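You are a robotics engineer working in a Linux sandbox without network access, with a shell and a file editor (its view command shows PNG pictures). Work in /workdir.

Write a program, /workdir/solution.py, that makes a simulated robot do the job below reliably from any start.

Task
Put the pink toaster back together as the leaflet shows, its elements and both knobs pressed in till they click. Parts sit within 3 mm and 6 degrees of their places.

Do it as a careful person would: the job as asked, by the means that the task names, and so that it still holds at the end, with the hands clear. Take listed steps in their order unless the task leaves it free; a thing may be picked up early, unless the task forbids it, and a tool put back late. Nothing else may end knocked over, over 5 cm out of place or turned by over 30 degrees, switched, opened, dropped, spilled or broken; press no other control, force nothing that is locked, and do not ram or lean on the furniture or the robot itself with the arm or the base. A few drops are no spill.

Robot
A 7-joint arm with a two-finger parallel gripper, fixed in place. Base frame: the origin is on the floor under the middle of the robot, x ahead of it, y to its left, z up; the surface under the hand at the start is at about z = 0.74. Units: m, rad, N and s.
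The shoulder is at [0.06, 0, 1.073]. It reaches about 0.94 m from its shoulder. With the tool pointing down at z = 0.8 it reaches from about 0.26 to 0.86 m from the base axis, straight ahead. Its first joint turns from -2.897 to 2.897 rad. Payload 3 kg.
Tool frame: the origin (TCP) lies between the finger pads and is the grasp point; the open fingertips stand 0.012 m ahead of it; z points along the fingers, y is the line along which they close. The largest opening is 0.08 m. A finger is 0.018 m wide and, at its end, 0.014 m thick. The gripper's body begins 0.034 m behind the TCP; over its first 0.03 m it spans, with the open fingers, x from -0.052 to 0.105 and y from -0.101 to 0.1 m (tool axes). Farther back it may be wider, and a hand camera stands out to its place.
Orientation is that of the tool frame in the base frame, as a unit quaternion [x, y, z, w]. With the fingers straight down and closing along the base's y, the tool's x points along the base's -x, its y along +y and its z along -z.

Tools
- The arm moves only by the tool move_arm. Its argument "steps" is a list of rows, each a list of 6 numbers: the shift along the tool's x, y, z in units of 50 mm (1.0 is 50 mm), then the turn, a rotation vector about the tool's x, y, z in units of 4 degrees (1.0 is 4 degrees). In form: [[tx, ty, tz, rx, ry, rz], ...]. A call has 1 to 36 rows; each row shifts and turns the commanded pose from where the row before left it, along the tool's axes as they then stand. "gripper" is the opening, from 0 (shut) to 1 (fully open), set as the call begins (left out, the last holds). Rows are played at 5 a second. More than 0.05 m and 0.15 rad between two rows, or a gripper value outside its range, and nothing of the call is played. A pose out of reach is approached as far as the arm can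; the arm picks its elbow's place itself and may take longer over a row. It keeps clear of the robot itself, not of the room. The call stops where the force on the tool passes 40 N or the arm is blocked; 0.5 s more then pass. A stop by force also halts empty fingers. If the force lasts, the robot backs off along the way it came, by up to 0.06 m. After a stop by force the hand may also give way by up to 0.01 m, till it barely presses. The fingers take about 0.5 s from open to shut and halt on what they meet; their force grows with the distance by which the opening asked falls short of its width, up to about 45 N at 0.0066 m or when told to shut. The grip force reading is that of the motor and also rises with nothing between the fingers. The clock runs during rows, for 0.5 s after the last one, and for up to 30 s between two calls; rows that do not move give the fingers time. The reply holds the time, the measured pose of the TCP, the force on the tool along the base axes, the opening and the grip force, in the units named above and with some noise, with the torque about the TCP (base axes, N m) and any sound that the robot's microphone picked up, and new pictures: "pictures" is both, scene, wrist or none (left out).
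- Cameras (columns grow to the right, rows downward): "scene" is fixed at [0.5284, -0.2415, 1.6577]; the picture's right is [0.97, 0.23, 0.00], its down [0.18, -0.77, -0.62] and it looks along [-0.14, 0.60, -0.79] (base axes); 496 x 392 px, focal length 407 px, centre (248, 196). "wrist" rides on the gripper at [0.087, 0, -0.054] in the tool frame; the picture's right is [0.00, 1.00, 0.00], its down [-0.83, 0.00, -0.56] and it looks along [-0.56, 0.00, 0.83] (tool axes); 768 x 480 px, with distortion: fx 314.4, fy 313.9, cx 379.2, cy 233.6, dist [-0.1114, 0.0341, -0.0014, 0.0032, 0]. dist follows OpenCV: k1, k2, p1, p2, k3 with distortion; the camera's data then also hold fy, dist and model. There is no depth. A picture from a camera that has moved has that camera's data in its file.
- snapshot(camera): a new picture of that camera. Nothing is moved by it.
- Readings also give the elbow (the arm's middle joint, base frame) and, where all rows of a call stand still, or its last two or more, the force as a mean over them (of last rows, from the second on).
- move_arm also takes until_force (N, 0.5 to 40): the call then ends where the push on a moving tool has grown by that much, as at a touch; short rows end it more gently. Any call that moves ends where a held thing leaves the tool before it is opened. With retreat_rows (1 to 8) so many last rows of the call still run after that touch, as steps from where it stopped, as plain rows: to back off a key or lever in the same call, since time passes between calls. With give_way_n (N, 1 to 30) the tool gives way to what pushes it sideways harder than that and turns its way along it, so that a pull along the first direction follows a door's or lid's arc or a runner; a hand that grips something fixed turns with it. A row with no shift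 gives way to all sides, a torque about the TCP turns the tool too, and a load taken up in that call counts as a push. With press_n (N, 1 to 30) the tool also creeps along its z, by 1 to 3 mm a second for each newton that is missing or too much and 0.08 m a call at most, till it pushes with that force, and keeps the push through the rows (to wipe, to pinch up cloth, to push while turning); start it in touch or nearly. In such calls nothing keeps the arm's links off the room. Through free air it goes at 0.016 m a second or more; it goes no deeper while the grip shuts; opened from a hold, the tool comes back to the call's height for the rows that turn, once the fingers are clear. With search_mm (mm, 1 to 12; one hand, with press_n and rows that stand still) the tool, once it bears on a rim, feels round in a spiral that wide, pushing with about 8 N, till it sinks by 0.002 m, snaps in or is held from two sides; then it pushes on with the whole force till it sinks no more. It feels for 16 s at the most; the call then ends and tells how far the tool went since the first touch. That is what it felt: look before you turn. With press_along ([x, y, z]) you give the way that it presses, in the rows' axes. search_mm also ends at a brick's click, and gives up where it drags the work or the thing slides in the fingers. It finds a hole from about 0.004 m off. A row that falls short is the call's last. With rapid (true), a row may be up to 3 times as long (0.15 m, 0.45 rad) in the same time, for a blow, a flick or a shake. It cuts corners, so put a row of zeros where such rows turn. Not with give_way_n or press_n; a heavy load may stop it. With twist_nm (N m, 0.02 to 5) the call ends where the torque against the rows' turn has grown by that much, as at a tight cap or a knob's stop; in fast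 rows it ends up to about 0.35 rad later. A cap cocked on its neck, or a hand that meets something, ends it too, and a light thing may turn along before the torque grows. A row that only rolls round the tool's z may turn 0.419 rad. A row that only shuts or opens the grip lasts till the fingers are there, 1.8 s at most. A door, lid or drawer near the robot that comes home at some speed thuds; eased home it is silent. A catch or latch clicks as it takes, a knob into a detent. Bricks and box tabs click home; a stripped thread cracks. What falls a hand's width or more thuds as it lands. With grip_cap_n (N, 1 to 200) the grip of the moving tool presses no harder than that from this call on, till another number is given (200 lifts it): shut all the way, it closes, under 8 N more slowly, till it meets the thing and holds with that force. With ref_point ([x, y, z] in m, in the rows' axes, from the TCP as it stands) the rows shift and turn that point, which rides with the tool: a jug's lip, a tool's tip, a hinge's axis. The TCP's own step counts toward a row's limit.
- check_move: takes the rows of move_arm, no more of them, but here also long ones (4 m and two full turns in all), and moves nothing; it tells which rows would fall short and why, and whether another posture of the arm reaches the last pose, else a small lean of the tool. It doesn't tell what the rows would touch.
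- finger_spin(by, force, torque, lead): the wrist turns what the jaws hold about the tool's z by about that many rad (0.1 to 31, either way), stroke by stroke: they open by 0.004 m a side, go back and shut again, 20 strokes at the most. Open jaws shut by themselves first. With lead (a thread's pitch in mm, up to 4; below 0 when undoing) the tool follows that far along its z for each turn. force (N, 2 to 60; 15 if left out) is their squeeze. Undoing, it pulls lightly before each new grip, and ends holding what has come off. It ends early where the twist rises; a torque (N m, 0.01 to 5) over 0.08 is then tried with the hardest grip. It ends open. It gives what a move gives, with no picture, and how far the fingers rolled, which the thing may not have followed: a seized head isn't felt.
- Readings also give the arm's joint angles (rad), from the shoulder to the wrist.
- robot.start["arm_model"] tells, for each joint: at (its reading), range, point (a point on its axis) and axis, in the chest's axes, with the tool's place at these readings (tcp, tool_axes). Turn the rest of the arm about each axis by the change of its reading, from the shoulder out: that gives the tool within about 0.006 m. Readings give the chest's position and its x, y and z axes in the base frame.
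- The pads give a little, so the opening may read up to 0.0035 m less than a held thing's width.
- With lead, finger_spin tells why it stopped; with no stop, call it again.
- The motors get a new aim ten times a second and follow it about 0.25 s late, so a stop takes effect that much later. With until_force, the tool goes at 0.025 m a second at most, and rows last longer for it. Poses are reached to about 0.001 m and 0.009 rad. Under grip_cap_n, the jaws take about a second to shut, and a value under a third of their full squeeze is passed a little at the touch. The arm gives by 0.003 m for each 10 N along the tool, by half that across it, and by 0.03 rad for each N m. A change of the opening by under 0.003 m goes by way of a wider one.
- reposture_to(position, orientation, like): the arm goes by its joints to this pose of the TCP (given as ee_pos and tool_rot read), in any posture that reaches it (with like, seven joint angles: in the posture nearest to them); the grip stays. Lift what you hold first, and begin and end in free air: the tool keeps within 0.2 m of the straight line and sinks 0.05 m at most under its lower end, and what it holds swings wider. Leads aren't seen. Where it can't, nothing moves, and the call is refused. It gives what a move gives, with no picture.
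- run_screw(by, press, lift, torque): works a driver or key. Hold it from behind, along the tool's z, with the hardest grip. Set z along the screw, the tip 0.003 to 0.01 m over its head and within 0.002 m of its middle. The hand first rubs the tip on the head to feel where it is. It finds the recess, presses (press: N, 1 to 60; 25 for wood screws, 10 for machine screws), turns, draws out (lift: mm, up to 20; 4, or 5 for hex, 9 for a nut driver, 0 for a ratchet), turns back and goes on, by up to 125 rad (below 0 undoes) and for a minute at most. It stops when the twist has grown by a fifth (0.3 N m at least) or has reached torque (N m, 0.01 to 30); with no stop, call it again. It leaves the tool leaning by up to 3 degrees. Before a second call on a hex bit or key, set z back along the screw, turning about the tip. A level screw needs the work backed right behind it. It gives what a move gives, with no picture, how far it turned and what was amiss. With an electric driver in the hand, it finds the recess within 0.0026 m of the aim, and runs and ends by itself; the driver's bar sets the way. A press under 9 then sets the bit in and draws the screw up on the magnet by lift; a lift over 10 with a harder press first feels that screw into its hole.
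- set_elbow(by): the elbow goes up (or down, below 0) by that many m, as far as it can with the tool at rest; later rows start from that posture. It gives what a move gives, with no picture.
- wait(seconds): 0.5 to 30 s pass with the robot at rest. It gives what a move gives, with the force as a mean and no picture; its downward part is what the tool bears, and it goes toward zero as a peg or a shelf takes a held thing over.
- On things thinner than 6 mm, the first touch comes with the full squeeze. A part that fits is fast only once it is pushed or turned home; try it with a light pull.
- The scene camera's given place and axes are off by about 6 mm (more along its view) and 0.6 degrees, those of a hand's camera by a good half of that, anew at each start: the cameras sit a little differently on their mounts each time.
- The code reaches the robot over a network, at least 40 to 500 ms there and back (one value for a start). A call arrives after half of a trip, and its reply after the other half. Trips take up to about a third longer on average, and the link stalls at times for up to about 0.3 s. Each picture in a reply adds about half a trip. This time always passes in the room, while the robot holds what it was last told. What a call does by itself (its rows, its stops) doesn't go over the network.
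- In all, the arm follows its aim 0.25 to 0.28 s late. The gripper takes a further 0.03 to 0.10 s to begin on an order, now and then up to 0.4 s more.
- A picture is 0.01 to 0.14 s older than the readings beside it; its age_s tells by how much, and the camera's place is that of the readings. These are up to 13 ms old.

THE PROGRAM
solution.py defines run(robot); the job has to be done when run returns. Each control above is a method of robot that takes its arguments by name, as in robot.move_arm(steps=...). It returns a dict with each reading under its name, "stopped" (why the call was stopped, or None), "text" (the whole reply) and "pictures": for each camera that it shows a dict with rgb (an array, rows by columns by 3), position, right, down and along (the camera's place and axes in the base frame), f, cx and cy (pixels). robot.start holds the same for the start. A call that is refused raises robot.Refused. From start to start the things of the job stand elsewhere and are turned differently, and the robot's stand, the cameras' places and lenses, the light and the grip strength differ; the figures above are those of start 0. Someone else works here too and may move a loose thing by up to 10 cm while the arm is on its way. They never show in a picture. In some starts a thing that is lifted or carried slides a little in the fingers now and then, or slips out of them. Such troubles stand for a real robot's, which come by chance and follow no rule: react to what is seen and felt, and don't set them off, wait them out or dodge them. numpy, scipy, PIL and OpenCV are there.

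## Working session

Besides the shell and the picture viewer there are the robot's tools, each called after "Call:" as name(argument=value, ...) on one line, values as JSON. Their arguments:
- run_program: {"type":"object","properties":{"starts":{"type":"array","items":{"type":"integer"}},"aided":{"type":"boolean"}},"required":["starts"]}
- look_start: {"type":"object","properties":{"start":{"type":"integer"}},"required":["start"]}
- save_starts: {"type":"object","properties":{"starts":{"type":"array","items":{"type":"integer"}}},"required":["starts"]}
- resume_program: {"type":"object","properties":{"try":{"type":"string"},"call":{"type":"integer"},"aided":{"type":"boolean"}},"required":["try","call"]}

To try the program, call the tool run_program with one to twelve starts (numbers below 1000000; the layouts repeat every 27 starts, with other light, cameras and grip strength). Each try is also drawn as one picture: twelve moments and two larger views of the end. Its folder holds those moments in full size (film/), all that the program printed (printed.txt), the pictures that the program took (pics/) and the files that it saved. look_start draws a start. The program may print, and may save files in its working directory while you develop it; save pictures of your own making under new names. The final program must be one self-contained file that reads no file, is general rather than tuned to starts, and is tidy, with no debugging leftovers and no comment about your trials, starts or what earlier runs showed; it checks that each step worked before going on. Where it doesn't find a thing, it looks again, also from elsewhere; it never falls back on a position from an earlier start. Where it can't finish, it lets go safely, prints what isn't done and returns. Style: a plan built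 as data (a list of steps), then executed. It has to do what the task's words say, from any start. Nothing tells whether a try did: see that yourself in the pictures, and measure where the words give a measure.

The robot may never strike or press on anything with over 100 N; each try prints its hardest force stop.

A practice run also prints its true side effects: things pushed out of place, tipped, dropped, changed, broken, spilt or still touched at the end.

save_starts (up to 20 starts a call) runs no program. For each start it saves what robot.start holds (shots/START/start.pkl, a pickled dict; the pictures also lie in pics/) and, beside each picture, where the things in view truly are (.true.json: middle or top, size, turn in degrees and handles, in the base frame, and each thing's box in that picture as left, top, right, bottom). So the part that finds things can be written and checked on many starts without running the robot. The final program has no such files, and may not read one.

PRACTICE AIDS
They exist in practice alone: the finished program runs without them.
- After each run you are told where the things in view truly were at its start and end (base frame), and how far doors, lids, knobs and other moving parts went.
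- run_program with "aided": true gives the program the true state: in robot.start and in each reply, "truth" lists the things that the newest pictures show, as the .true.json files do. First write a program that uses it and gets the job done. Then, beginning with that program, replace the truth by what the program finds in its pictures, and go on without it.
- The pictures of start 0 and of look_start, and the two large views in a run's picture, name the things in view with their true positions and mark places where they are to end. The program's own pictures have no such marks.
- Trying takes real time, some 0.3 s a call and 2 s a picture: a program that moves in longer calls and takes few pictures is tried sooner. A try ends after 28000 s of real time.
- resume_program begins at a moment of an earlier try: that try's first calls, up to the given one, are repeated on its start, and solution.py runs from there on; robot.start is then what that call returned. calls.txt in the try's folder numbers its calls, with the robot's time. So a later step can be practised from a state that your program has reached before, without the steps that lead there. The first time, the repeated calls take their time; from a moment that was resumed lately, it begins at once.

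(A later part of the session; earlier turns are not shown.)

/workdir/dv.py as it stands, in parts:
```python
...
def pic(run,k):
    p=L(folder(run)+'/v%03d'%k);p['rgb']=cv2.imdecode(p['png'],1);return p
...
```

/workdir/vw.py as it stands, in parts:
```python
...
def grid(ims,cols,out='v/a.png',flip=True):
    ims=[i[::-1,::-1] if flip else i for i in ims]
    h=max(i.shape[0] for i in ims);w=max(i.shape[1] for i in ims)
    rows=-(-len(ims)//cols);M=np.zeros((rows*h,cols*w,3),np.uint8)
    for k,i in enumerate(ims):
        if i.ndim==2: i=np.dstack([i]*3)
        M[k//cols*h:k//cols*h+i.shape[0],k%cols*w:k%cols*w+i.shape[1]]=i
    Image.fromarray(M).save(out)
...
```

```bash
cd /workdir; cat d/spy.py d/x1.py d/x2.py dv.py t8.py vw.py
```

```text
# ---- dev only
import pickle as _pk
def log(*a):
    open('log.txt','a').write(' '.join(' '.join(str(x) for x in a).replace('array','').split())+'\n')
def pr(P):
    return '%s %s'%(P[:3,3].round(1),Rotation.from_matrix(P[:3,:3]).as_euler('ZYX',degrees=True).round(1))
np.set_printoptions(suppress=True,linewidth=300,precision=2)
class Spy:
    def __init__(s,robot): s.r=robot;s.start=robot.start;s.Refused=robot.Refused;s.n=0;s.arm=None;s.truth=robot.start.get('truth');s.tag='';s.k=0
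    def __getattr__(s,name):
        def call(**kw):
            s.n+=1;r=getattr(s.r,name)(**kw)
            if name=='snapshot':
                s.truth=r.get('truth');p=dict(r['pictures'][kw['camera']]);a=s.arm;s.k+=1
                p['png']=cv2.imencode('.png',p.pop('rgb'))[1]
                p.update(truth=s.truth,frame=a.frame,mount=a.mount,hand=a.frame@a.pose,opening=a.opening,tag=s.tag,call=s.n)
                _pk.dump(p,open('v%03d.pkl'%s.k,'wb'));log(s.n,'PIC',s.k,s.tag)
            return r
        return call
_move=Arm.move
def _m(self,*poses,**kw):
    goal=poses[-1] if poses else self.aim
    out=_move(self,*poses,**kw);P=self.pose;L=self.reply
    import sys;who=sys._getframe(1).f_code.co_name
    extra={k:v for k,v in L.items() if k in('heard','the tool went since the first touch')}
    lean=np.degrees(np.arctan2(-P[2,0],-P[2,2]))
    log(self.robot.n,'t%.0f'%L['time_s'],who,P[:3,3].round(1),'h%.0f l%.0f'%(self.heading(P),lean),'e',(P[:3,3]-goal[:3,3]).round(1),np.degrees(untwist(P@inv(goal))[3:]).round(1),'F',self.force.round(1),'w%.1f'%self.opening,
        (out or '')[:110].replace("the force on the tool changed by as much as was asked",'TOUCH').split(';')[0],extra or '')
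    return out
Arm.move=_m
_init=Arm.__init__
def _i(self,robot): _init(self,robot);robot.arm=self
Arm.__init__=_i
def truth_in(arm,name):
    th=arm.robot.truth or [];th=th['things'] if isinstance(th,dict) else th;y0=yaw_of(arm.frame)
    return [(apply(inv(arm.frame),np.array(t['centre'])*1e3).round(1),round(wrap(t['yaw']-y0)),t['tilt']) for t in th if name in t['name']]
def go(a,T,z=170,**kw):
    A=a.aim;lift=lambda P:shift(z=max(0,z-P[2,3]))@P
    return a.move(lift(A),*a.sweep(lift(A),lift(T)),T,rest=2,**kw)
def setup(robot):
    a=Arm(Spy(robot));p=robot.start['pictures']['scene']
    for k in range(2):
        v=View(p,camera_pose(p))
        c=search(BASE,[v],shift(z=752),(300,0),700,np.arange(0,360,3),cell=3.5,keep=3)
        B,q=max((refine(BASE,[v],P,(20,20,3,1,1,5),(4,3,3)) for P in c),key=lambda r:r[1]);log('scene',pr(B),q)
        if q>.42: break
        go(a,hand_at((330,0,1100),0),1100);p=robot.snapshot(camera='scene')['pictures']['scene']
    B=shift(*B[:2,3],752)@turn('z',yaw_of(B));a.work_in(B);V=[];P=[];guess=np.eye(4)
    a.robot.tag='cal'
    for x,y,d,h,e in ((15,0,250,90,85),(-130,20,225,90,65),(160,20,225,90,65),(15,0,260,40,35),(0,-90,225,180,72),(0,50,225,195,52)):
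        go(a,a.facing(apply(guess,(x,y,38)),d,h,e),200 if not V else 150,opening=80);v=a.look()
        c=search(BASE,[v],np.eye(4),guess[:2,3],45 if not V else 20,np.arange(-4,4.1,1),keep=2)
        r=max((refine(BASE,[v],p,(10,10,10,1,1,2)) for p in c),key=lambda r:r[1]);V.append(v);P.append(r[0]);log(pr(r[0]),r[1]);guess=shift(*r[0][:2,3])
    B,M,q=calibrate(V,P);log('CAL',pr(B),pr(M),q);a.mount=M;a.work_in(a.frame@shift(*B[:3,3])@turn('z',yaw_of(B)));log('frame',pr(a.frame),truth_in(a,'base'),truth_in(a,'tray'))
    return a

def survey(a):
    a.robot.tag='survey'
    for x,y,h,e in ((-20,90,90,80),(-170,90,90,80),(-310,60,90,70),(-320,-70,90,70),(-150,-70,90,75),(30,-70,90,75),(220,-70,90,75),(370,-60,90,75),(490,-50,90,75),(470,-90,150,65)):
        T=a.facing(np.array((x,y,0.)),285,h,e);log('reach',a.reaches(*a.sweep(a.aim,T)));go(a,T,160,opening=0);a.look()
def run(robot):
    a=setup(robot);survey(a);a.robot.tag='probe'
    if abs(robot.start['ee_pos'][0]-.4443)<.03 or len(truth_in(a,'guard'))==2 and any(g[2]==6 for g in truth_in(a,'guard')):
        for h,lean,z in ((10,-42,26),(10,-52,32),(10,-65,45),(10,-78,60)):
            T=hand_at((20,-190,z),h,lean);go(a,shift(z=30)@T,150,opening=0);a.move(T,rest=1)
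            a.move(shift(z=-35)@T,step=1.2,until_force=6);a.move(shift(z=30)@T)
"dev helpers; loads the program's parts"
import glob,pickle,json,time,sys,os
for f in sorted(glob.glob('/workdir/p/*.py')): exec(compile(open(f).read(),f,'exec'))
from vw import L,grid,zoom
import tab
np.set_printoptions(suppress=True,linewidth=200,precision=2)
def rgb(view): return (np.exp(view.image)-20).clip(0,255).astype(np.uint8)
def overlay(view,items,k=2,box=None,flip=True,size=None,window=1.):
    "items: (shape,pose); green = matched samples, red = not"
    im=rgb(view)*(.6+.4*view.usable[...,None]);im=im.astype(np.uint8)
    if box is None:
        if size:
            c=view.project(apply(items[0][1],items[0][0].middle));box=[int(c[0]-size[0]/2),int(c[1]-size[1]/2),int(c[0]+size[0]/2),int(c[1]+size[1]/2)]
        else: box=[0,0,im.shape[1],im.shape[0]]
    M=np.array([[k,0,-box[0]*k+(k-1)/2],[0,k,-box[1]*k+(k-1)/2]],float)
    im=cv2.warpAffine(im,M,(int((box[2]-box[0])*k),int((box[3]-box[1])*k)),flags=cv2.INTER_CUBIC)
    for sh,P in items:
        own,pl,st=match(view,sh,P,window)
        if not len(own): continue
        d=misfit(inv(view.pose)@P,own,pl)[0];uv=view.project(apply(P,own))@M[:,:2].T+M[:,2]
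        for (u,v),e,s in zip(uv,d,st): cv2.circle(im,(int(u*16),int(v*16)),16,(0,255,0) if abs(e)<.8 and s>.3 else (0,160,255) if s>.3 and abs(e)<2 else (255,0,255),-1,cv2.LINE_AA,4)
    return np.ascontiguousarray(im[::-1,::-1]) if flip else im
def pr(P):
    return '%s rv%s'%(P[:3,3].round(1),Rotation.from_matrix(P[:3,:3]).as_euler('ZYX',degrees=True).round(1))
def trueB(th):
    "B frame from truth (base frame, mm)"
    tr=[t for t in th if 'crumb' in t['name']][0];y=tr['yaw']-90
    return shift(tr['centre'][0]*1e3,tr['centre'][1]*1e3,752)@turn('z',y)@shift(334,132.2,0)
def oldview(n,B=None,mount=np.eye(4)):
    p=L(n);C=camera_pose(p);v=View(p,C@mount if B is None else inv(B)@C@mount)
    W=p['W'].copy();W[:3,3]*=1e3;T=p['T'].copy()
    if abs(T[:3,3]).max()<2: T[:3,3]*=1e3
    v.hand=W@T if B is None else inv(B)@W@T
    v.blank(finger_solids(p.get('width',.08)*1e3),v.hand);return v
W2=shift(627.4,233,752)@turn('z',-90)
def folder(run): return sorted(glob.glob(f'/workdir/runs/*_start{run}' if isinstance(run,int) else f'/workdir/runs/{run}*'))[-1]
def pic(run,k):
    p=L(folder(run)+'/v%03d'%k);p['rgb']=cv2.imdecode(p['png'],1);return p
def pics(run): return [pic(run,k+1) for k in range(len(glob.glob(folder(run)+'/v*.pkl')))]
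def view(p,frame=None,mount=None):
    frame=p['frame'] if frame is None else frame;mount=p['mount'] if mount is None else mount
    v=View(p,inv(frame)@camera_pose(p)@mount);v.hand=inv(frame)@p['hand'];v.blank(finger_solids(p['opening']),v.hand);return v
def rawray(p,C,uv):
    K=np.array([[p['f'],0,p['cx']],[0,p['fy'],p['cy']],[0,0,1.]])
    x=cv2.undistortPointsIter(np.array(uv,float).reshape(-1,1,2),K,np.array(p['dist'],float),None,None,(3,50,1e-9)).ravel()
    return unit(C[:3,:3]@[*x,1])
def tri(obs):
    A=np.zeros((3,3));b=np.zeros(3)
    for c,d in obs: M=np.eye(3)-np.outer(d,d);A+=M;b+=M@c
    X=np.linalg.solve(A,b);return X,[round(float(norm(np.cross(X-c,d))),1) for c,d in obs]
from fitdim import *
AREA=(-520,590,-215,230)
def near(V,P,n=4): return sorted([v for v in V if v.sees(P[None,:3,3])[0]],key=lambda v:norm(v.pose[:3,3]-P[:3,3]))[:n]
lie=lambda r,h:shift(z=r)@turn('x',90)@shift(z=-h/2)
KINDS=[(SHELL,1,[(shift(),360)],2.5,(8,8,6,5,5,4)),(ELEMENT,3,[(shift(),180)],1.5,(5,5,2,6,2,4)),(GUARD,2,[(shift(),180),(lie(13.25,76),360)],1.5,(5,5,5,5,5,4)),
 (CARRIAGE,1,[(shift(z=8),360)],1.5,(5,5,5,3,3,4)),(TRAY,1,[(shift(),360)],2,(5,5,2,1,1,4)),(DIAL,1,[(shift(),1)],1,(4,4,.5,.5,.5,.1)),(KNOB,1,[(shift(),1),(lie(13,20),360)],1,(4,4,.5,.5,.5,.1)),(SPRING,2,[(shift(),1)],1,(4,4,.5,.5,.5,.1))]
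def truth(P,name):
    out=[]
    for p in P:
        for t in tr_in(p,name,P[-1]['frame']):
            if all(norm(t[0]-o[0])>8 for o in out): out.append(t)
    return out
for s in map(int,sys.argv[1:]):
    P=pics(s)[:16];V=[view(p,P[-1]['frame'],P[-1]['mount']) for p in P];known=[(BASE,np.eye(4))]
    for sh,n,rests,cell,fr in KINDS:
        t=time.time();C=[]
        for rest,per in rests:
            for z in ((0,) if sh in (ELEMENT,CARRIAGE,TRAY,SHELL) else (0,-12)):
                C+=search(sh,V,shift(z=z)@rest,AREA,per,cell,keep=3*n+3)
        t1=time.time()-t
        R=sorted([refine(sh,near(V,c@shift(*sh.middle)),c,fr,others=known) for c in C],key=lambda r:-r[1]);out=[]
        for Q,q in R:
            if all(norm(apply(Q,sh.middle)-apply(O,sh.middle))>16 for O,_ in out): out.append((Q,q))
        T=truth(P,sh.name);txt=''
        for Q,q in out[:n+2]:
            m=apply(Q,sh.middle);d=min([m-t[0] for t in T],key=norm)
            txt+=' %.2f%s'%(q,d.round(1) if norm(d)<12 else 'X(%d,%d)'%tuple(m[:2]))
        known+=[(sh,Q) for Q,q in out[:n]]
        print(s,sh.name,'%.0f+%.0fs'%(t1,time.time()-t-t1),txt,flush=True)
import pickle,numpy as np,sys,cv2
from PIL import Image
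def L(n): return pickle.load(open(n if n.endswith('.pkl') else n+'.pkl','rb'))
def grid(ims,cols,out='v/a.png',flip=True):
    ims=[i[::-1,::-1] if flip else i for i in ims]
    h=max(i.shape[0] for i in ims);w=max(i.shape[1] for i in ims)
    rows=-(-len(ims)//cols);M=np.zeros((rows*h,cols*w,3),np.uint8)
    for k,i in enumerate(ims):
        if i.ndim==2: i=np.dstack([i]*3)
        M[k//cols*h:k//cols*h+i.shape[0],k%cols*w:k%cols*w+i.shape[1]]=i
    Image.fromarray(M).save(out)
def zoom(im,box,k): return cv2.resize(np.ascontiguousarray(im[box[1]:box[3],box[0]:box[2]]),None,fx=k,fy=k,interpolation=cv2.INTER_CUBIC)
```

```bash
cd /workdir; cat src/x2.py src/e5.py src/e6.py; cat fitdim.py tab.py; ls runs/012_start27 runs/012_start27/pics | head -60; cat runs/012_start27/log.txt | head -70
```

```text
import numpy as np, pickle, time
from scipy.spatial.transform import Rotation as Rot
def T_of(p,R=np.eye(3)):
    T=np.eye(4);T[:3,:3]=R;T[:3,3]=p;return T
def rz(d): return Rot.from_euler('z',d,degrees=True).as_matrix()
def rx(d): return Rot.from_euler('x',d,degrees=True).as_matrix()
def ry(d): return Rot.from_euler('y',d,degrees=True).as_matrix()
DOWN=np.diag([-1.,1,-1]);inv=np.linalg.inv
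CAM_P=np.array([87.,0,-54])
np.set_printoptions(suppress=True,linewidth=200)
def tool(p,az=90,lean=0): return T_of(p,rz(az)@ry(-lean)@DOWN)
def up(T,dz,dx=0,dy=0): return T_of([dx,dy,dz])@T
def look(target,dist,az,el):
    d=rz(az)@ry(el)@[1,0,0];R=rz(az)@ry(el-55.75)@DOWN
    return T_of(np.array(target)-d*dist-R@CAM_P,R)
class Arm:
    def __init__(s,robot,W):
        s.r=robot;s.last=robot.start;s.W=W;s.cmd=s.pose();s.n=0
    def pose(s):
        return inv(s.W)@T_of(np.array(s.last['ee_pos'])*1e3,Rot.from_quat(s.last['tool_rot']).as_matrix())
    def rows(s,A,B,step,turn):
        rv=Rot.from_matrix(A[:3,:3].T@B[:3,:3]).as_rotvec();d=B[:3,3]-A[:3,3]
        n=int(max(1,np.ceil(np.linalg.norm(d)/step),np.ceil(np.linalg.norm(rv)/turn)))
        return [[float(x) for x in [*((A[:3,:3]@Rot.from_rotvec(rv*i/n).as_matrix()).T@d/n/50),*(np.degrees(rv)/n/4)]] for i in range(n)]
    def say(s,tag,B):
        P=s.pose();L=s.last
        extra={k:v for k,v in L.items() if k not in('text','truth','pictures','stopped','time_s','ee_pos','tool_rot','contact_force','mean force','torque','gripper_width','grip_force','joint angles','elbow','chest position','chest axes','stops so far',"joints allow a turn about the tool's z of") }
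        extra={k:v for k,v in extra.items() if not k.startswith('stopped')}
        log(s.n,tag,P[:3,3].round(1),'e',(P[:3,3]-B[:3,3]).round(1),np.degrees(Rot.from_matrix(P[:3,:3]@B[:3,:3].T).as_rotvec()).round(1),'F',(s.W[:3,:3].T@L.get('mean force',L['contact_force'])).round(1),'w',round(L['gripper_width']*1e3,1),(L['stopped'] or '')[:230].replace("the force on the tool changed by as much as was asked; the commanded pose now lies on the row's line, as far along as the tool got",'TOUCH'),extra or '')
    def go(s,*Ts,step=40,turn=.13,still=0,tag='',**kw):
        A=s.cmd;rows=[]
        for B in Ts: rows+=s.rows(A,B,step,turn);A=B
        B=A;rows+=[[0]*6]*still
        while rows:
            s.last=s.r.move_arm(steps=rows[:36],**kw);rows=rows[36:];s.n+=1
            if s.last['stopped']: break
        P=s.pose()
        if s.last['stopped'] or 'press_n' in kw or 'give_way_n' in kw: s.cmd=P
        else:
            s.cmd=B.copy()
            if np.linalg.norm(s.last['contact_force'])<2:
                s.cmd[:3,3]+=.3*(P[:3,3]-B[:3,3])
                s.cmd[:3,:3]=Rot.from_rotvec(.3*Rot.from_matrix(P[:3,:3]@B[:3,:3].T).as_rotvec()).as_matrix()@B[:3,:3]
        s.say(tag,B);return s.last
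    def grip(s,w,**kw): return s.go(still=3,gripper=w/80,tag='grip',**kw)
    def travel(s,T,z=180,**kw):
        A=s.cmd;s.go(up(A,max(0,z-A[2,3])),up(T,max(0,z-T[2,3])),T,tag='travel',**kw)
    def shot(s,name,cam='wrist'):
        r=s.r.snapshot(camera=cam);p=dict(r['pictures'][cam]);s.n+=1
        W=s.W.copy();W[:3,3]/=1e3
        p['T']=s.pose();p['W']=W;p['truth']=r.get('truth');p['width']=s.last['gripper_width']
        pickle.dump(p,open(name+'.pkl','wb'));s.truth=p['truth'];return p
    def find(s,name,truth=None):
        th=truth or s.truth;th=th['things'] if isinstance(th,dict) else th;Wi=inv(s.W);y0=np.degrees(np.arctan2(s.W[1,0],s.W[0,0]))
        return [((Wi@[*np.array(t['centre'])*1e3,1])[:3].round(1),round((t['yaw']-y0+180)%360-180),t['tilt']) for t in th if name in t['name']]
W2=T_of([627.4,233,752],rz(-90))
def log(*a):
    open('log.txt','a').write(' '.join(' '.join(str(x) for x in a).replace('array','').split())+'\n')
def settle(a,T,tol=.6):
    for i in range(4):
        e=T[:3,3]-a.pose()[:3,3]
        if i and np.hypot(*e[:2])<tol: break
        a.go(T if i==0 else up(a.cmd,0,*(e[:2]*.7)),step=10,still=1,tag='settle')
def insert(a,S,depth,press=12,search=2.5):
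    "S seat pose, depth below the entry"
    settle(a,up(S,depth+3))
    for i in range(3):
        a.go(up(a.cmd,S[2,3]-2-a.cmd[2,3]),step=2 if depth<15 else 4,until_force=6,tag='insert')
        h=a.pose()[2,3]-S[2,3]
        if h<2: break
        if h>depth-3: a.go(still=10,press_n=press,search_mm=search,tag='search')
        else: break
def run(robot):
    a=Arm(robot,W2);sc=robot.start['pictures']['scene']
    c=(inv(W2)@[*sc['position']*1e3,1])[:3];d=W2[:3,:3].T@sc['along'];log(c,d)
    p=c+d*430;p[2]-=30;az=np.degrees(np.arctan2(d[1],d[0]));log(p,az)
    a.travel(tool(p,az-90+0),gripper=0,still=2);a.shot('h0','scene');a.go(tool(p,az),gripper=1,still=2);a.shot('h1','scene')
    for k,(p,y) in enumerate((((-30,-182.4),21),((-158,-13.4),-21))):
        az,lean=(90,0) if k==0 else (180,5)
        G=tool([*p,29],az,lean)
        a.travel(up(G,60),gripper=.45,still=2)
        a.go(G,step=15,still=1);a.grip(0,grip_cap_n=20);a.go(up(G,50),still=1)
        P=tool([101.5,y,116+29],az,lean)
        a.travel(up(P,5),z=170,still=2);insert(a,up(P,-52),52);a.grip(26);a.go(up(P,20))
    G=tool([353.3,-151.8-15,27])
    a.travel(up(G,60),gripper=.5,still=2)
    a.go(G,step=15,still=1);a.grip(0,grip_cap_n=200);a.go(up(G,50),still=1)
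    P=tool([101.5,-15,116+19])
    a.travel(up(P,5),z=160,still=2);insert(a,up(P,-46),46);a.grip(32);a.go(up(P,20));a.shot('ca_e');log(a.find('carr'),a.find('spring'))
    for k,(x,y) in enumerate(((343,21),(413,-21))):
        o=12*np.sign(y)
        G=tool([x+o,-12.4,76])
        a.travel(up(G,60),gripper=.14,still=2);settle(a,up(G,18))
        a.go(G,step=5,still=1,until_force=6);a.grip(0);a.go(up(G,15),step=4);a.go(up(G,110),still=1);a.shot(f'gu{k}b');log(a.find('guard'))
        P=tool([15.6,y+o,30+76],180)
        a.travel(up(P,60),z=210,still=2);insert(a,P,8);a.shot(f'gu{k}d');log(a.find('guard'));a.grip(8);a.go(up(P,40),step=8);a.shot(f'gu{k}e');log(a.find('guard'))
    for k,(x,y) in enumerate(((190,0),(233,42),(276,-42))):
        G=tool([x,-12.4,95])
        a.travel(up(G,50),z=170,gripper=.28,still=2)
        a.go(G,step=15,still=1);a.grip(0);a.go(up(G,20),step=4);a.go(up(G,130),still=1);a.shot(f'el{k}b')
        P=tool([11.7,y,30+95],180)
        a.travel(up(P,90),z=230,still=2);settle(a,up(P,85));a.go(up(P,14),step=5,until_force=6,tag='lower');a.shot(f'el{k}c');log(a.find('elem'))
        insert(a,P,8,press=20)
        a.go(up(a.cmd,-8),step=1,until_force=20,tag='press');a.go(up(a.cmd,3),gripper=.15,still=2);a.go(up(P,40),step=8);a.shot(f'el{k}e');log(a.find('elem'),a.find('guard'))
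    G=tool([-312+30,5.8,127],180,20)
    a.travel(up(G,50),z=190,gripper=.32,still=2)
    a.go(G,step=10,still=1,until_force=6);a.grip(0);a.go(up(G,20),step=10,still=2);a.go(up(G,150),still=2)
    P=tool([23.5+30,0,127+30],180,20)
    a.travel(up(P,110),z=275,still=2);a.shot('sh_c');log(a.find('shell'))
    a.go(up(P,14),step=5,until_force=6,tag='lower');insert(a,P,8);a.shot('sh_e');log(a.find('shell'))
    a.grip(24);a.go(up(a.cmd,40),step=10);a.shot('sh_f');log(a.find('shell'),a.find('carr'))
    for n,v in (('f1',((150,0,80),190,150,45)),('f2',((-100,-20,40),220,50,50)),('f3',((20,-80,20),200,90,35))):
        a.travel(look(*v),z=220,still=2);a.shot(n)
def settle(a,T,tol=.6):
    for i in range(4):
        e=T[:3,3]-a.pose()[:3,3]
        if i and np.hypot(*e[:2])<tol: break
        a.go(T if i==0 else up(a.cmd,0,*(e[:2]*.7)),step=10,still=1,tag='settle')
def insert(a,S,depth,press=12,search=2.5):
    "S seat pose, depth below the entry"
    settle(a,up(S,depth+3))
    for i in range(3):
        a.go(up(a.cmd,S[2,3]-2-a.cmd[2,3]),step=2 if depth<15 else 4,until_force=6,tag='insert')
        h=a.pose()[2,3]-S[2,3]
        if h<2: break
        if h>depth-3: a.go(still=10,press_n=press,search_mm=search,tag='search')
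        else: break

def run(robot):
    a=Arm(robot,W2)
    a.travel(tool([400,-300,400],237),gripper=0,still=2);a.shot('h0','scene');a.go(tool([400,-300,400],280),still=2);a.shot('h1','scene')
    a.go(tool([400,-300,400],237,-40),still=2);a.shot('h2','scene');a.go(tool([400,-300,400],280,-45),still=2);a.shot('h3','scene');a.go(tool([300,-200,300],170),still=2)
    G=tool([353.3,-151.8-15,27])
    for k,(p,y) in enumerate((((-30,-182.4),21),((-158,-13.4),-21))):
        az,lean=(90,0) if k==0 else (180,5)
        G=tool([*p,29],az,lean)
        a.travel(up(G,60),gripper=.45,still=2)
        a.go(G,step=15,still=1);a.grip(0,grip_cap_n=20);a.go(up(G,50),still=1)
        P=tool([101.5,y,116+29],az,lean)
        a.travel(up(P,5),z=170,still=2);insert(a,up(P,-52),52);a.grip(26);a.go(up(P,20))
    G=tool([353.3,-151.8-15,27])
    a.travel(up(G,60),gripper=.5,still=2)
    a.go(G,step=15,still=1);a.grip(0,grip_cap_n=200);a.go(up(G,50),still=1)
    P=tool([101.5,-15,116+19])
    a.travel(up(P,5),z=160,still=2);insert(a,up(P,-46),46);a.grip(32);a.go(up(P,20));a.shot('ca_e');log(a.find('carr'),a.find('spring'))
    G=tool([-312+30,5.8,127],180,20)
    a.travel(up(G,50),z=190,gripper=.32,still=2)
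    a.go(G,step=10,still=1,until_force=6);a.grip(0);a.go(up(G,20),step=10,still=2);a.go(up(G,150),still=2)
    P=tool([23.5+30,0,127+30],180,20)
    a.travel(up(P,110),z=275,still=2)
    a.go(up(P,14),step=5,until_force=6,tag='lower');insert(a,P,8)
    a.grip(24);a.go(up(a.cmd,40),step=10);a.shot('sh_f');log(a.find('shell'),a.find('carr'))
    G=tool([-276,-132.2,16],180,20)
    a.travel(up(G,50),z=220,gripper=.6,still=2);a.shot('tr_a');a.go(G,step=10,still=1,until_force=6);a.grip(0);a.go(up(G,50),step=20,still=1);a.shot('tr_b');log(a.find('tray'))
    P=tool([23.4,-76,16+8.5],90,20)
    a.travel(up(P,0,0,-130),z=100,still=2);a.shot('tr_c');log(a.find('tray'));settle(a,up(P,0,0,-122))
    a.go(up(P,0,0,-25),step=5,until_force=6,tag='slide');a.shot('tr_d');log(a.find('tray'));a.grip(45);a.go(up(a.cmd,0,0,-40),step=10)
    Q=tool([23.4,-140,26],90,25);a.go(Q,gripper=0,still=3);a.go(up(Q,0,0,48),step=4,until_force=8,tag='push');a.go(Q);a.shot('tr_e');log(a.find('tray'))
    G=tool([-125,-198.4,17],180,20)
    a.travel(up(G,50),z=120,gripper=.55,still=2);a.shot('kn_a');a.go(G,step=10,still=1,until_force=6);a.grip(0);a.go(up(G,50),step=20,still=1);a.shot('kn_b');log(a.find('knob'),a.find('carr'))
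    P=tool([156.5,0,82+17],180,20)
    a.travel(up(P,30,30),z=200,still=2);a.shot('kn_c');a.go(up(P,30),step=3,until_force=6,tag='near');insert(a,P,12,press=20);a.shot('kn_d');log(a.find('knob'),a.find('carr'))
    a.go(up(a.cmd,-12),step=1,until_force=22,tag='press');a.go(a.pose(),still=1);a.grip(36);a.go(up(a.cmd,20,30),step=10);a.shot('kn_e');log(a.find('knob'),a.find('carr'))
    G=tool([151,-128.4,16],180,20)
    a.travel(up(G,50),z=140,gripper=.65,still=2);a.shot('di_a');a.go(G,step=10,still=1,until_force=6);a.grip(0);a.go(up(G,50),step=20,still=1);a.shot('di_b');log(a.find('dial'))
    P=tool([-110.6,-21.8,30+16],10,20)
    a.go(tool([0,-170,200],90,20),tool([-150,-22,200],10,20),up(P,30,-30),still=2);a.shot('di_c');a.go(up(P,30),step=3,until_force=6,tag='near');insert(a,P,11,press=20);a.shot('di_d');log(a.find('dial'))
    a.go(up(a.cmd,-12),step=1,until_force=22,tag='press');a.go(a.pose(),still=1);a.grip(44);a.go(up(a.cmd,20,-30),step=10);a.shot('di_e');log(a.find('dial'),a.find('shell'))
"coordinate search of shape dimensions"
from dv import *
def fitdims(make,dims,sets,fr=(3,3,3,2,2,2),steps=(1,.5,.25),fixed=()):
    dims=dict(dims)
    def ev(d,upd=False):
        sh=make(**d);t=0
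        for s in sets:
            P,q=refine(sh,s[0],s[1],fr,(1.5,1),s[2] if len(s)>2 else ());t+=q
            if upd: s[1]=P
        return t/len(sets)
    ev(dims,True);best=ev(dims,True);print('start',round(best,3))
    for st in steps:
        for it in range(3):
            ch=False
            for k in dims:
                if k in fixed: continue
                for sg in (1,-1):
                    d=dict(dims);d[k]=round(d[k]+sg*st,2);q=ev(d)
                    if q>best+.001: dims,best,ch=d,q,True;best=ev(d,True);break
            if not ch: break
    print(round(best,3),dims,[pr(s[1]) for s in sets[:3]]);return dims
def tr_in(p,name,frame=None):
    frame=p['frame'] if frame is None else frame
    th=p['truth'];th=th['things'] if isinstance(th,dict) else th
    return [(apply(inv(frame),np.array(t['centre'])*1e3),wrap(t['yaw']-yaw_of(frame)),t['tilt'],t['size']) for t in th if name in t['name']]
import json,numpy as np,pickle,sys
def load(s):
    th=json.load(open(f'shots/{s}/pics/000_scene.true.json'))['things']
    tw=json.load(open(f'shots/{s}/pics/000_wrist.true.json'))['things']
    for t in tw:
        if not any(u['name']==t['name'] and u['centre']==t['centre'] for u in th): th.append(t)
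    return th
if __name__=='__main__':
  for s in range(27):
    th=load(s)
    b=[t for t in th if 'toaster base' in t['name']]
    if not b: print(s,'no base'); continue
    b=b[0]
    a=np.radians(b['yaw']);R=np.array([[np.cos(a),np.sin(a)],[-np.sin(a),np.cos(a)]])
    d=pickle.load(open(f'shots/{s}/start.pkl','rb'))
    print(s,'base',b['centre'],b['yaw'],'robot',(R@-np.array(b['centre'][:2])).round(3),'chest',d['chest position'][2],'ee',d['ee_pos'],d['tool_rot'])
    out=''
    for t in sorted(th,key=lambda t:t['name']):
        if t is b: continue
        p=R@(np.array(t['centre'][:2])-b['centre'][:2])
        if len(sys.argv)>1 and not any(k in t['name'] for k in sys.argv[1:]): continue
        out+=' | %s %.0f %.0f %.0f y%.0f t%d'%(t['name'].split()[-1][:2],p[0]*1e3,p[1]*1e3,(t['centre'][2]-b['foot_top_z'][0])*1e3,(t['yaw']-b['yaw']+180)%360-180,t['tilt'])
    print(out)
runs/012_start27:
calls.txt
film
film.png
log.txt
pics
printed.txt
solution.py
v001.pkl
v002.pkl
v003.pkl
v004.pkl
v005.pkl
v006.pkl
v007.pkl
v008.pkl
v009.pkl
v010.pkl
v011.pkl
v012.pkl
v013.pkl
v014.pkl
v015.pkl
v016.pkl

runs/012_start27/pics:
000_scene.json
000_scene.png
000_wrist.json
000_wrist.png
003_wrist.json
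003_wrist.png
005_wrist.json
005_wrist.png
008_wrist.json
008_wrist.png
010_wrist.json
010_wrist.png
013_wrist.json
013_wrist.png
015_wrist.json
015_wrist.png
019_wrist.json
019_wrist.png
022_wrist.json
022_wrist.png
026_wrist.json
026_wrist.png
029_wrist.json
029_wrist.png
033_wrist.json
033_wrist.png
037_wrist.json
037_wrist.png
040_wrist.json
040_wrist.png
044_wrist.json
044_wrist.png
048_wrist.json
048_wrist.png
scene [401. 495.6 752.2] [-45.1 0.2 0.1] 0.5714019253588718
1 t11 go [ 15. 27.2 197.9] h90 l-29 e [ 0.1 -0.4 -0. ] [-0. 0.2 0.3] F [-0.1 -0.3 0. ] w80.0
2 PIC 1 cal
[-15.1 -7.5 2. ] [ 0.2 0. -0.1] 0.7765492998006169
3 t15 go [-146.5 -5.8 175.6] h90 l-9 e [-1.2 -0.2 0.5] [-0. 0.1 -0.2] F [-0.5 -0. -0.4] w80.0
4 PIC 2 cal
[-15.1 -8.1 1.7] [ 0.2 -0. 0.1] 0.8311771992139861
5 t19 go [143.8 -5.9 175.4] h90 l-9 e [-1. 0.3 0.3] [-0. 0.1 -0.2] F [ 0.4 0.3 -0.3] w80.0
6 PIC 3 cal
[-15.4 -8.3 1.7] [ 0.1 -0.1 -0.1] 0.8234604478026418
7 t23 go [-86.7 -81. 167.5] h40 l21 e [ 0.2 -0.2 -0.2] [ 0.2 -0.1 0.1] F [-0.3 -0.2 -0.1] w80.0
8 PIC 4 cal
[-16.9 -9.4 0.9] [0.1 0. 0. ] 0.784446442626237
9 t31 go [-15.6 -99.4 176.1] h180 l-16 e [ 0. 0.2 -0.2] [-0.1 0. -0. ] F [-0.1 -0.1 -0.1] w80.0
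10 PIC 5 cal
[-16.2 -6.1 1.9] [0.2 0.1 0.1] 0.8469471635695623
11 t34 go [ 30.3 55.9 166.8] h195 l4 e [-0.3 -0.5 -0.7] [ 0.3 -0.1 -0.1] F [0. 0.4 0.1] w80.0
12 PIC 6 cal
[-15.9 -6. 1.7] [0.1 0.1 0.1] 0.6862508011845345
CAL [-16.7 -7.6 -0.4] [ 0.1 0. -0.1] [ 0.9 -0.3 2.4] [0. 0.1 0. ] 0.8031003115843727
frame [383.9 502. 751.6] [-45. 0. 0.] [(([ 0.8, -6.3, 58.4]), 0, 0)] [(([-333.7, -131.3, 10.4]), 90, 0)]
reach True
14 t40 go [-19.8 97.9 196.3] h90 l-24 e [0.3 0.6 0.1] [-0.2 -0.2 0.1] F [-0.2 -0.3 0.6] w0.0
15 PIC 7 survey
reach False
17 t43 go [-85.1 96.1 195.9] h90 l-24 e [85. -1.3 -0.3] [-0.1 -0.2 0.1] F [ 0.8 -0.1 1.3] w0.0
18 PIC 8 survey
reach True
20 t47 go [-250.3 32.2 194.6] h90 l-14 e [59.8 -1. 0.1] [-0. 0.1 -0. ] F [-0.4 0.2 -0.3] w0.0
21 PIC 9 survey
reach True
23 t51 go [-278.8 -96.8 194.1] h90 l-14 e [41.2 -0. -0.4] [-0. 0.1 -0. ] F [-0. 0.1 -0.3] w0.0
24 PIC 10 survey
reach True
26 t54 go [-120.9 -80. 195.3] h90 l-19 e [29.1 -0.3 -0.8] [ 0.1 -0.2 0.1] F [ 0.3 -0.1 0.2] w0.0
27 PIC 11 survey
reach True
29 t58 go [ 51.1 -80.5 196.5] h90 l-19 e [21.1 -0.7 0.4] [ 0.1 -0.2 0.1] F [ 0.3 -0.1 0. ] w0.0
30 PIC 12 survey
reach True
32 t62 go [234.1 -79.9 195.8] h90 l-19 e [14.2 -0.2 -0.3] [0.1 0.1 0. ] F [0.4 0.1 0.1] w0.0
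33 PIC 13 survey
reach True
35 t65 go [379.9 -69.1 195.5] h90 l-19 e [10. 0.7 -0.6] [0.1 0.1 0. ] F [ 0.5 -0.2 0.1] w0.0
36 PIC 14 survey
reach True
38 t68 go [496.7 -60.7 196.1] h90 l-19 e [ 6.7 -1. 0. ] [0.1 0.1 0. ] F [ 0.4 -0. 0. ] w0.0
39 PIC 15 survey
reach True
41 t72 go [ 511.9 -113. 191.9] h150 l-9 e [ 4.1 -1.1 0.5] [ 0. -0.3 -0.1] F [ 0.3 -0.1 -0.1] w0.0
42 PIC 16 survey
```

View /workdir/start0/pics/000_scene.png

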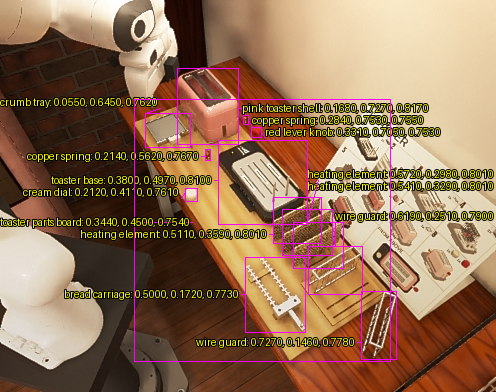

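```bash
cd /workdir
python -c "
from dv import *
ims=[]
for s,k in ((27,3),(27,13),(211,14),(211,9)):
    ims.append(pic(s,k)['rgb'])
grid(ims,2)"
```

```text
(no output)
```

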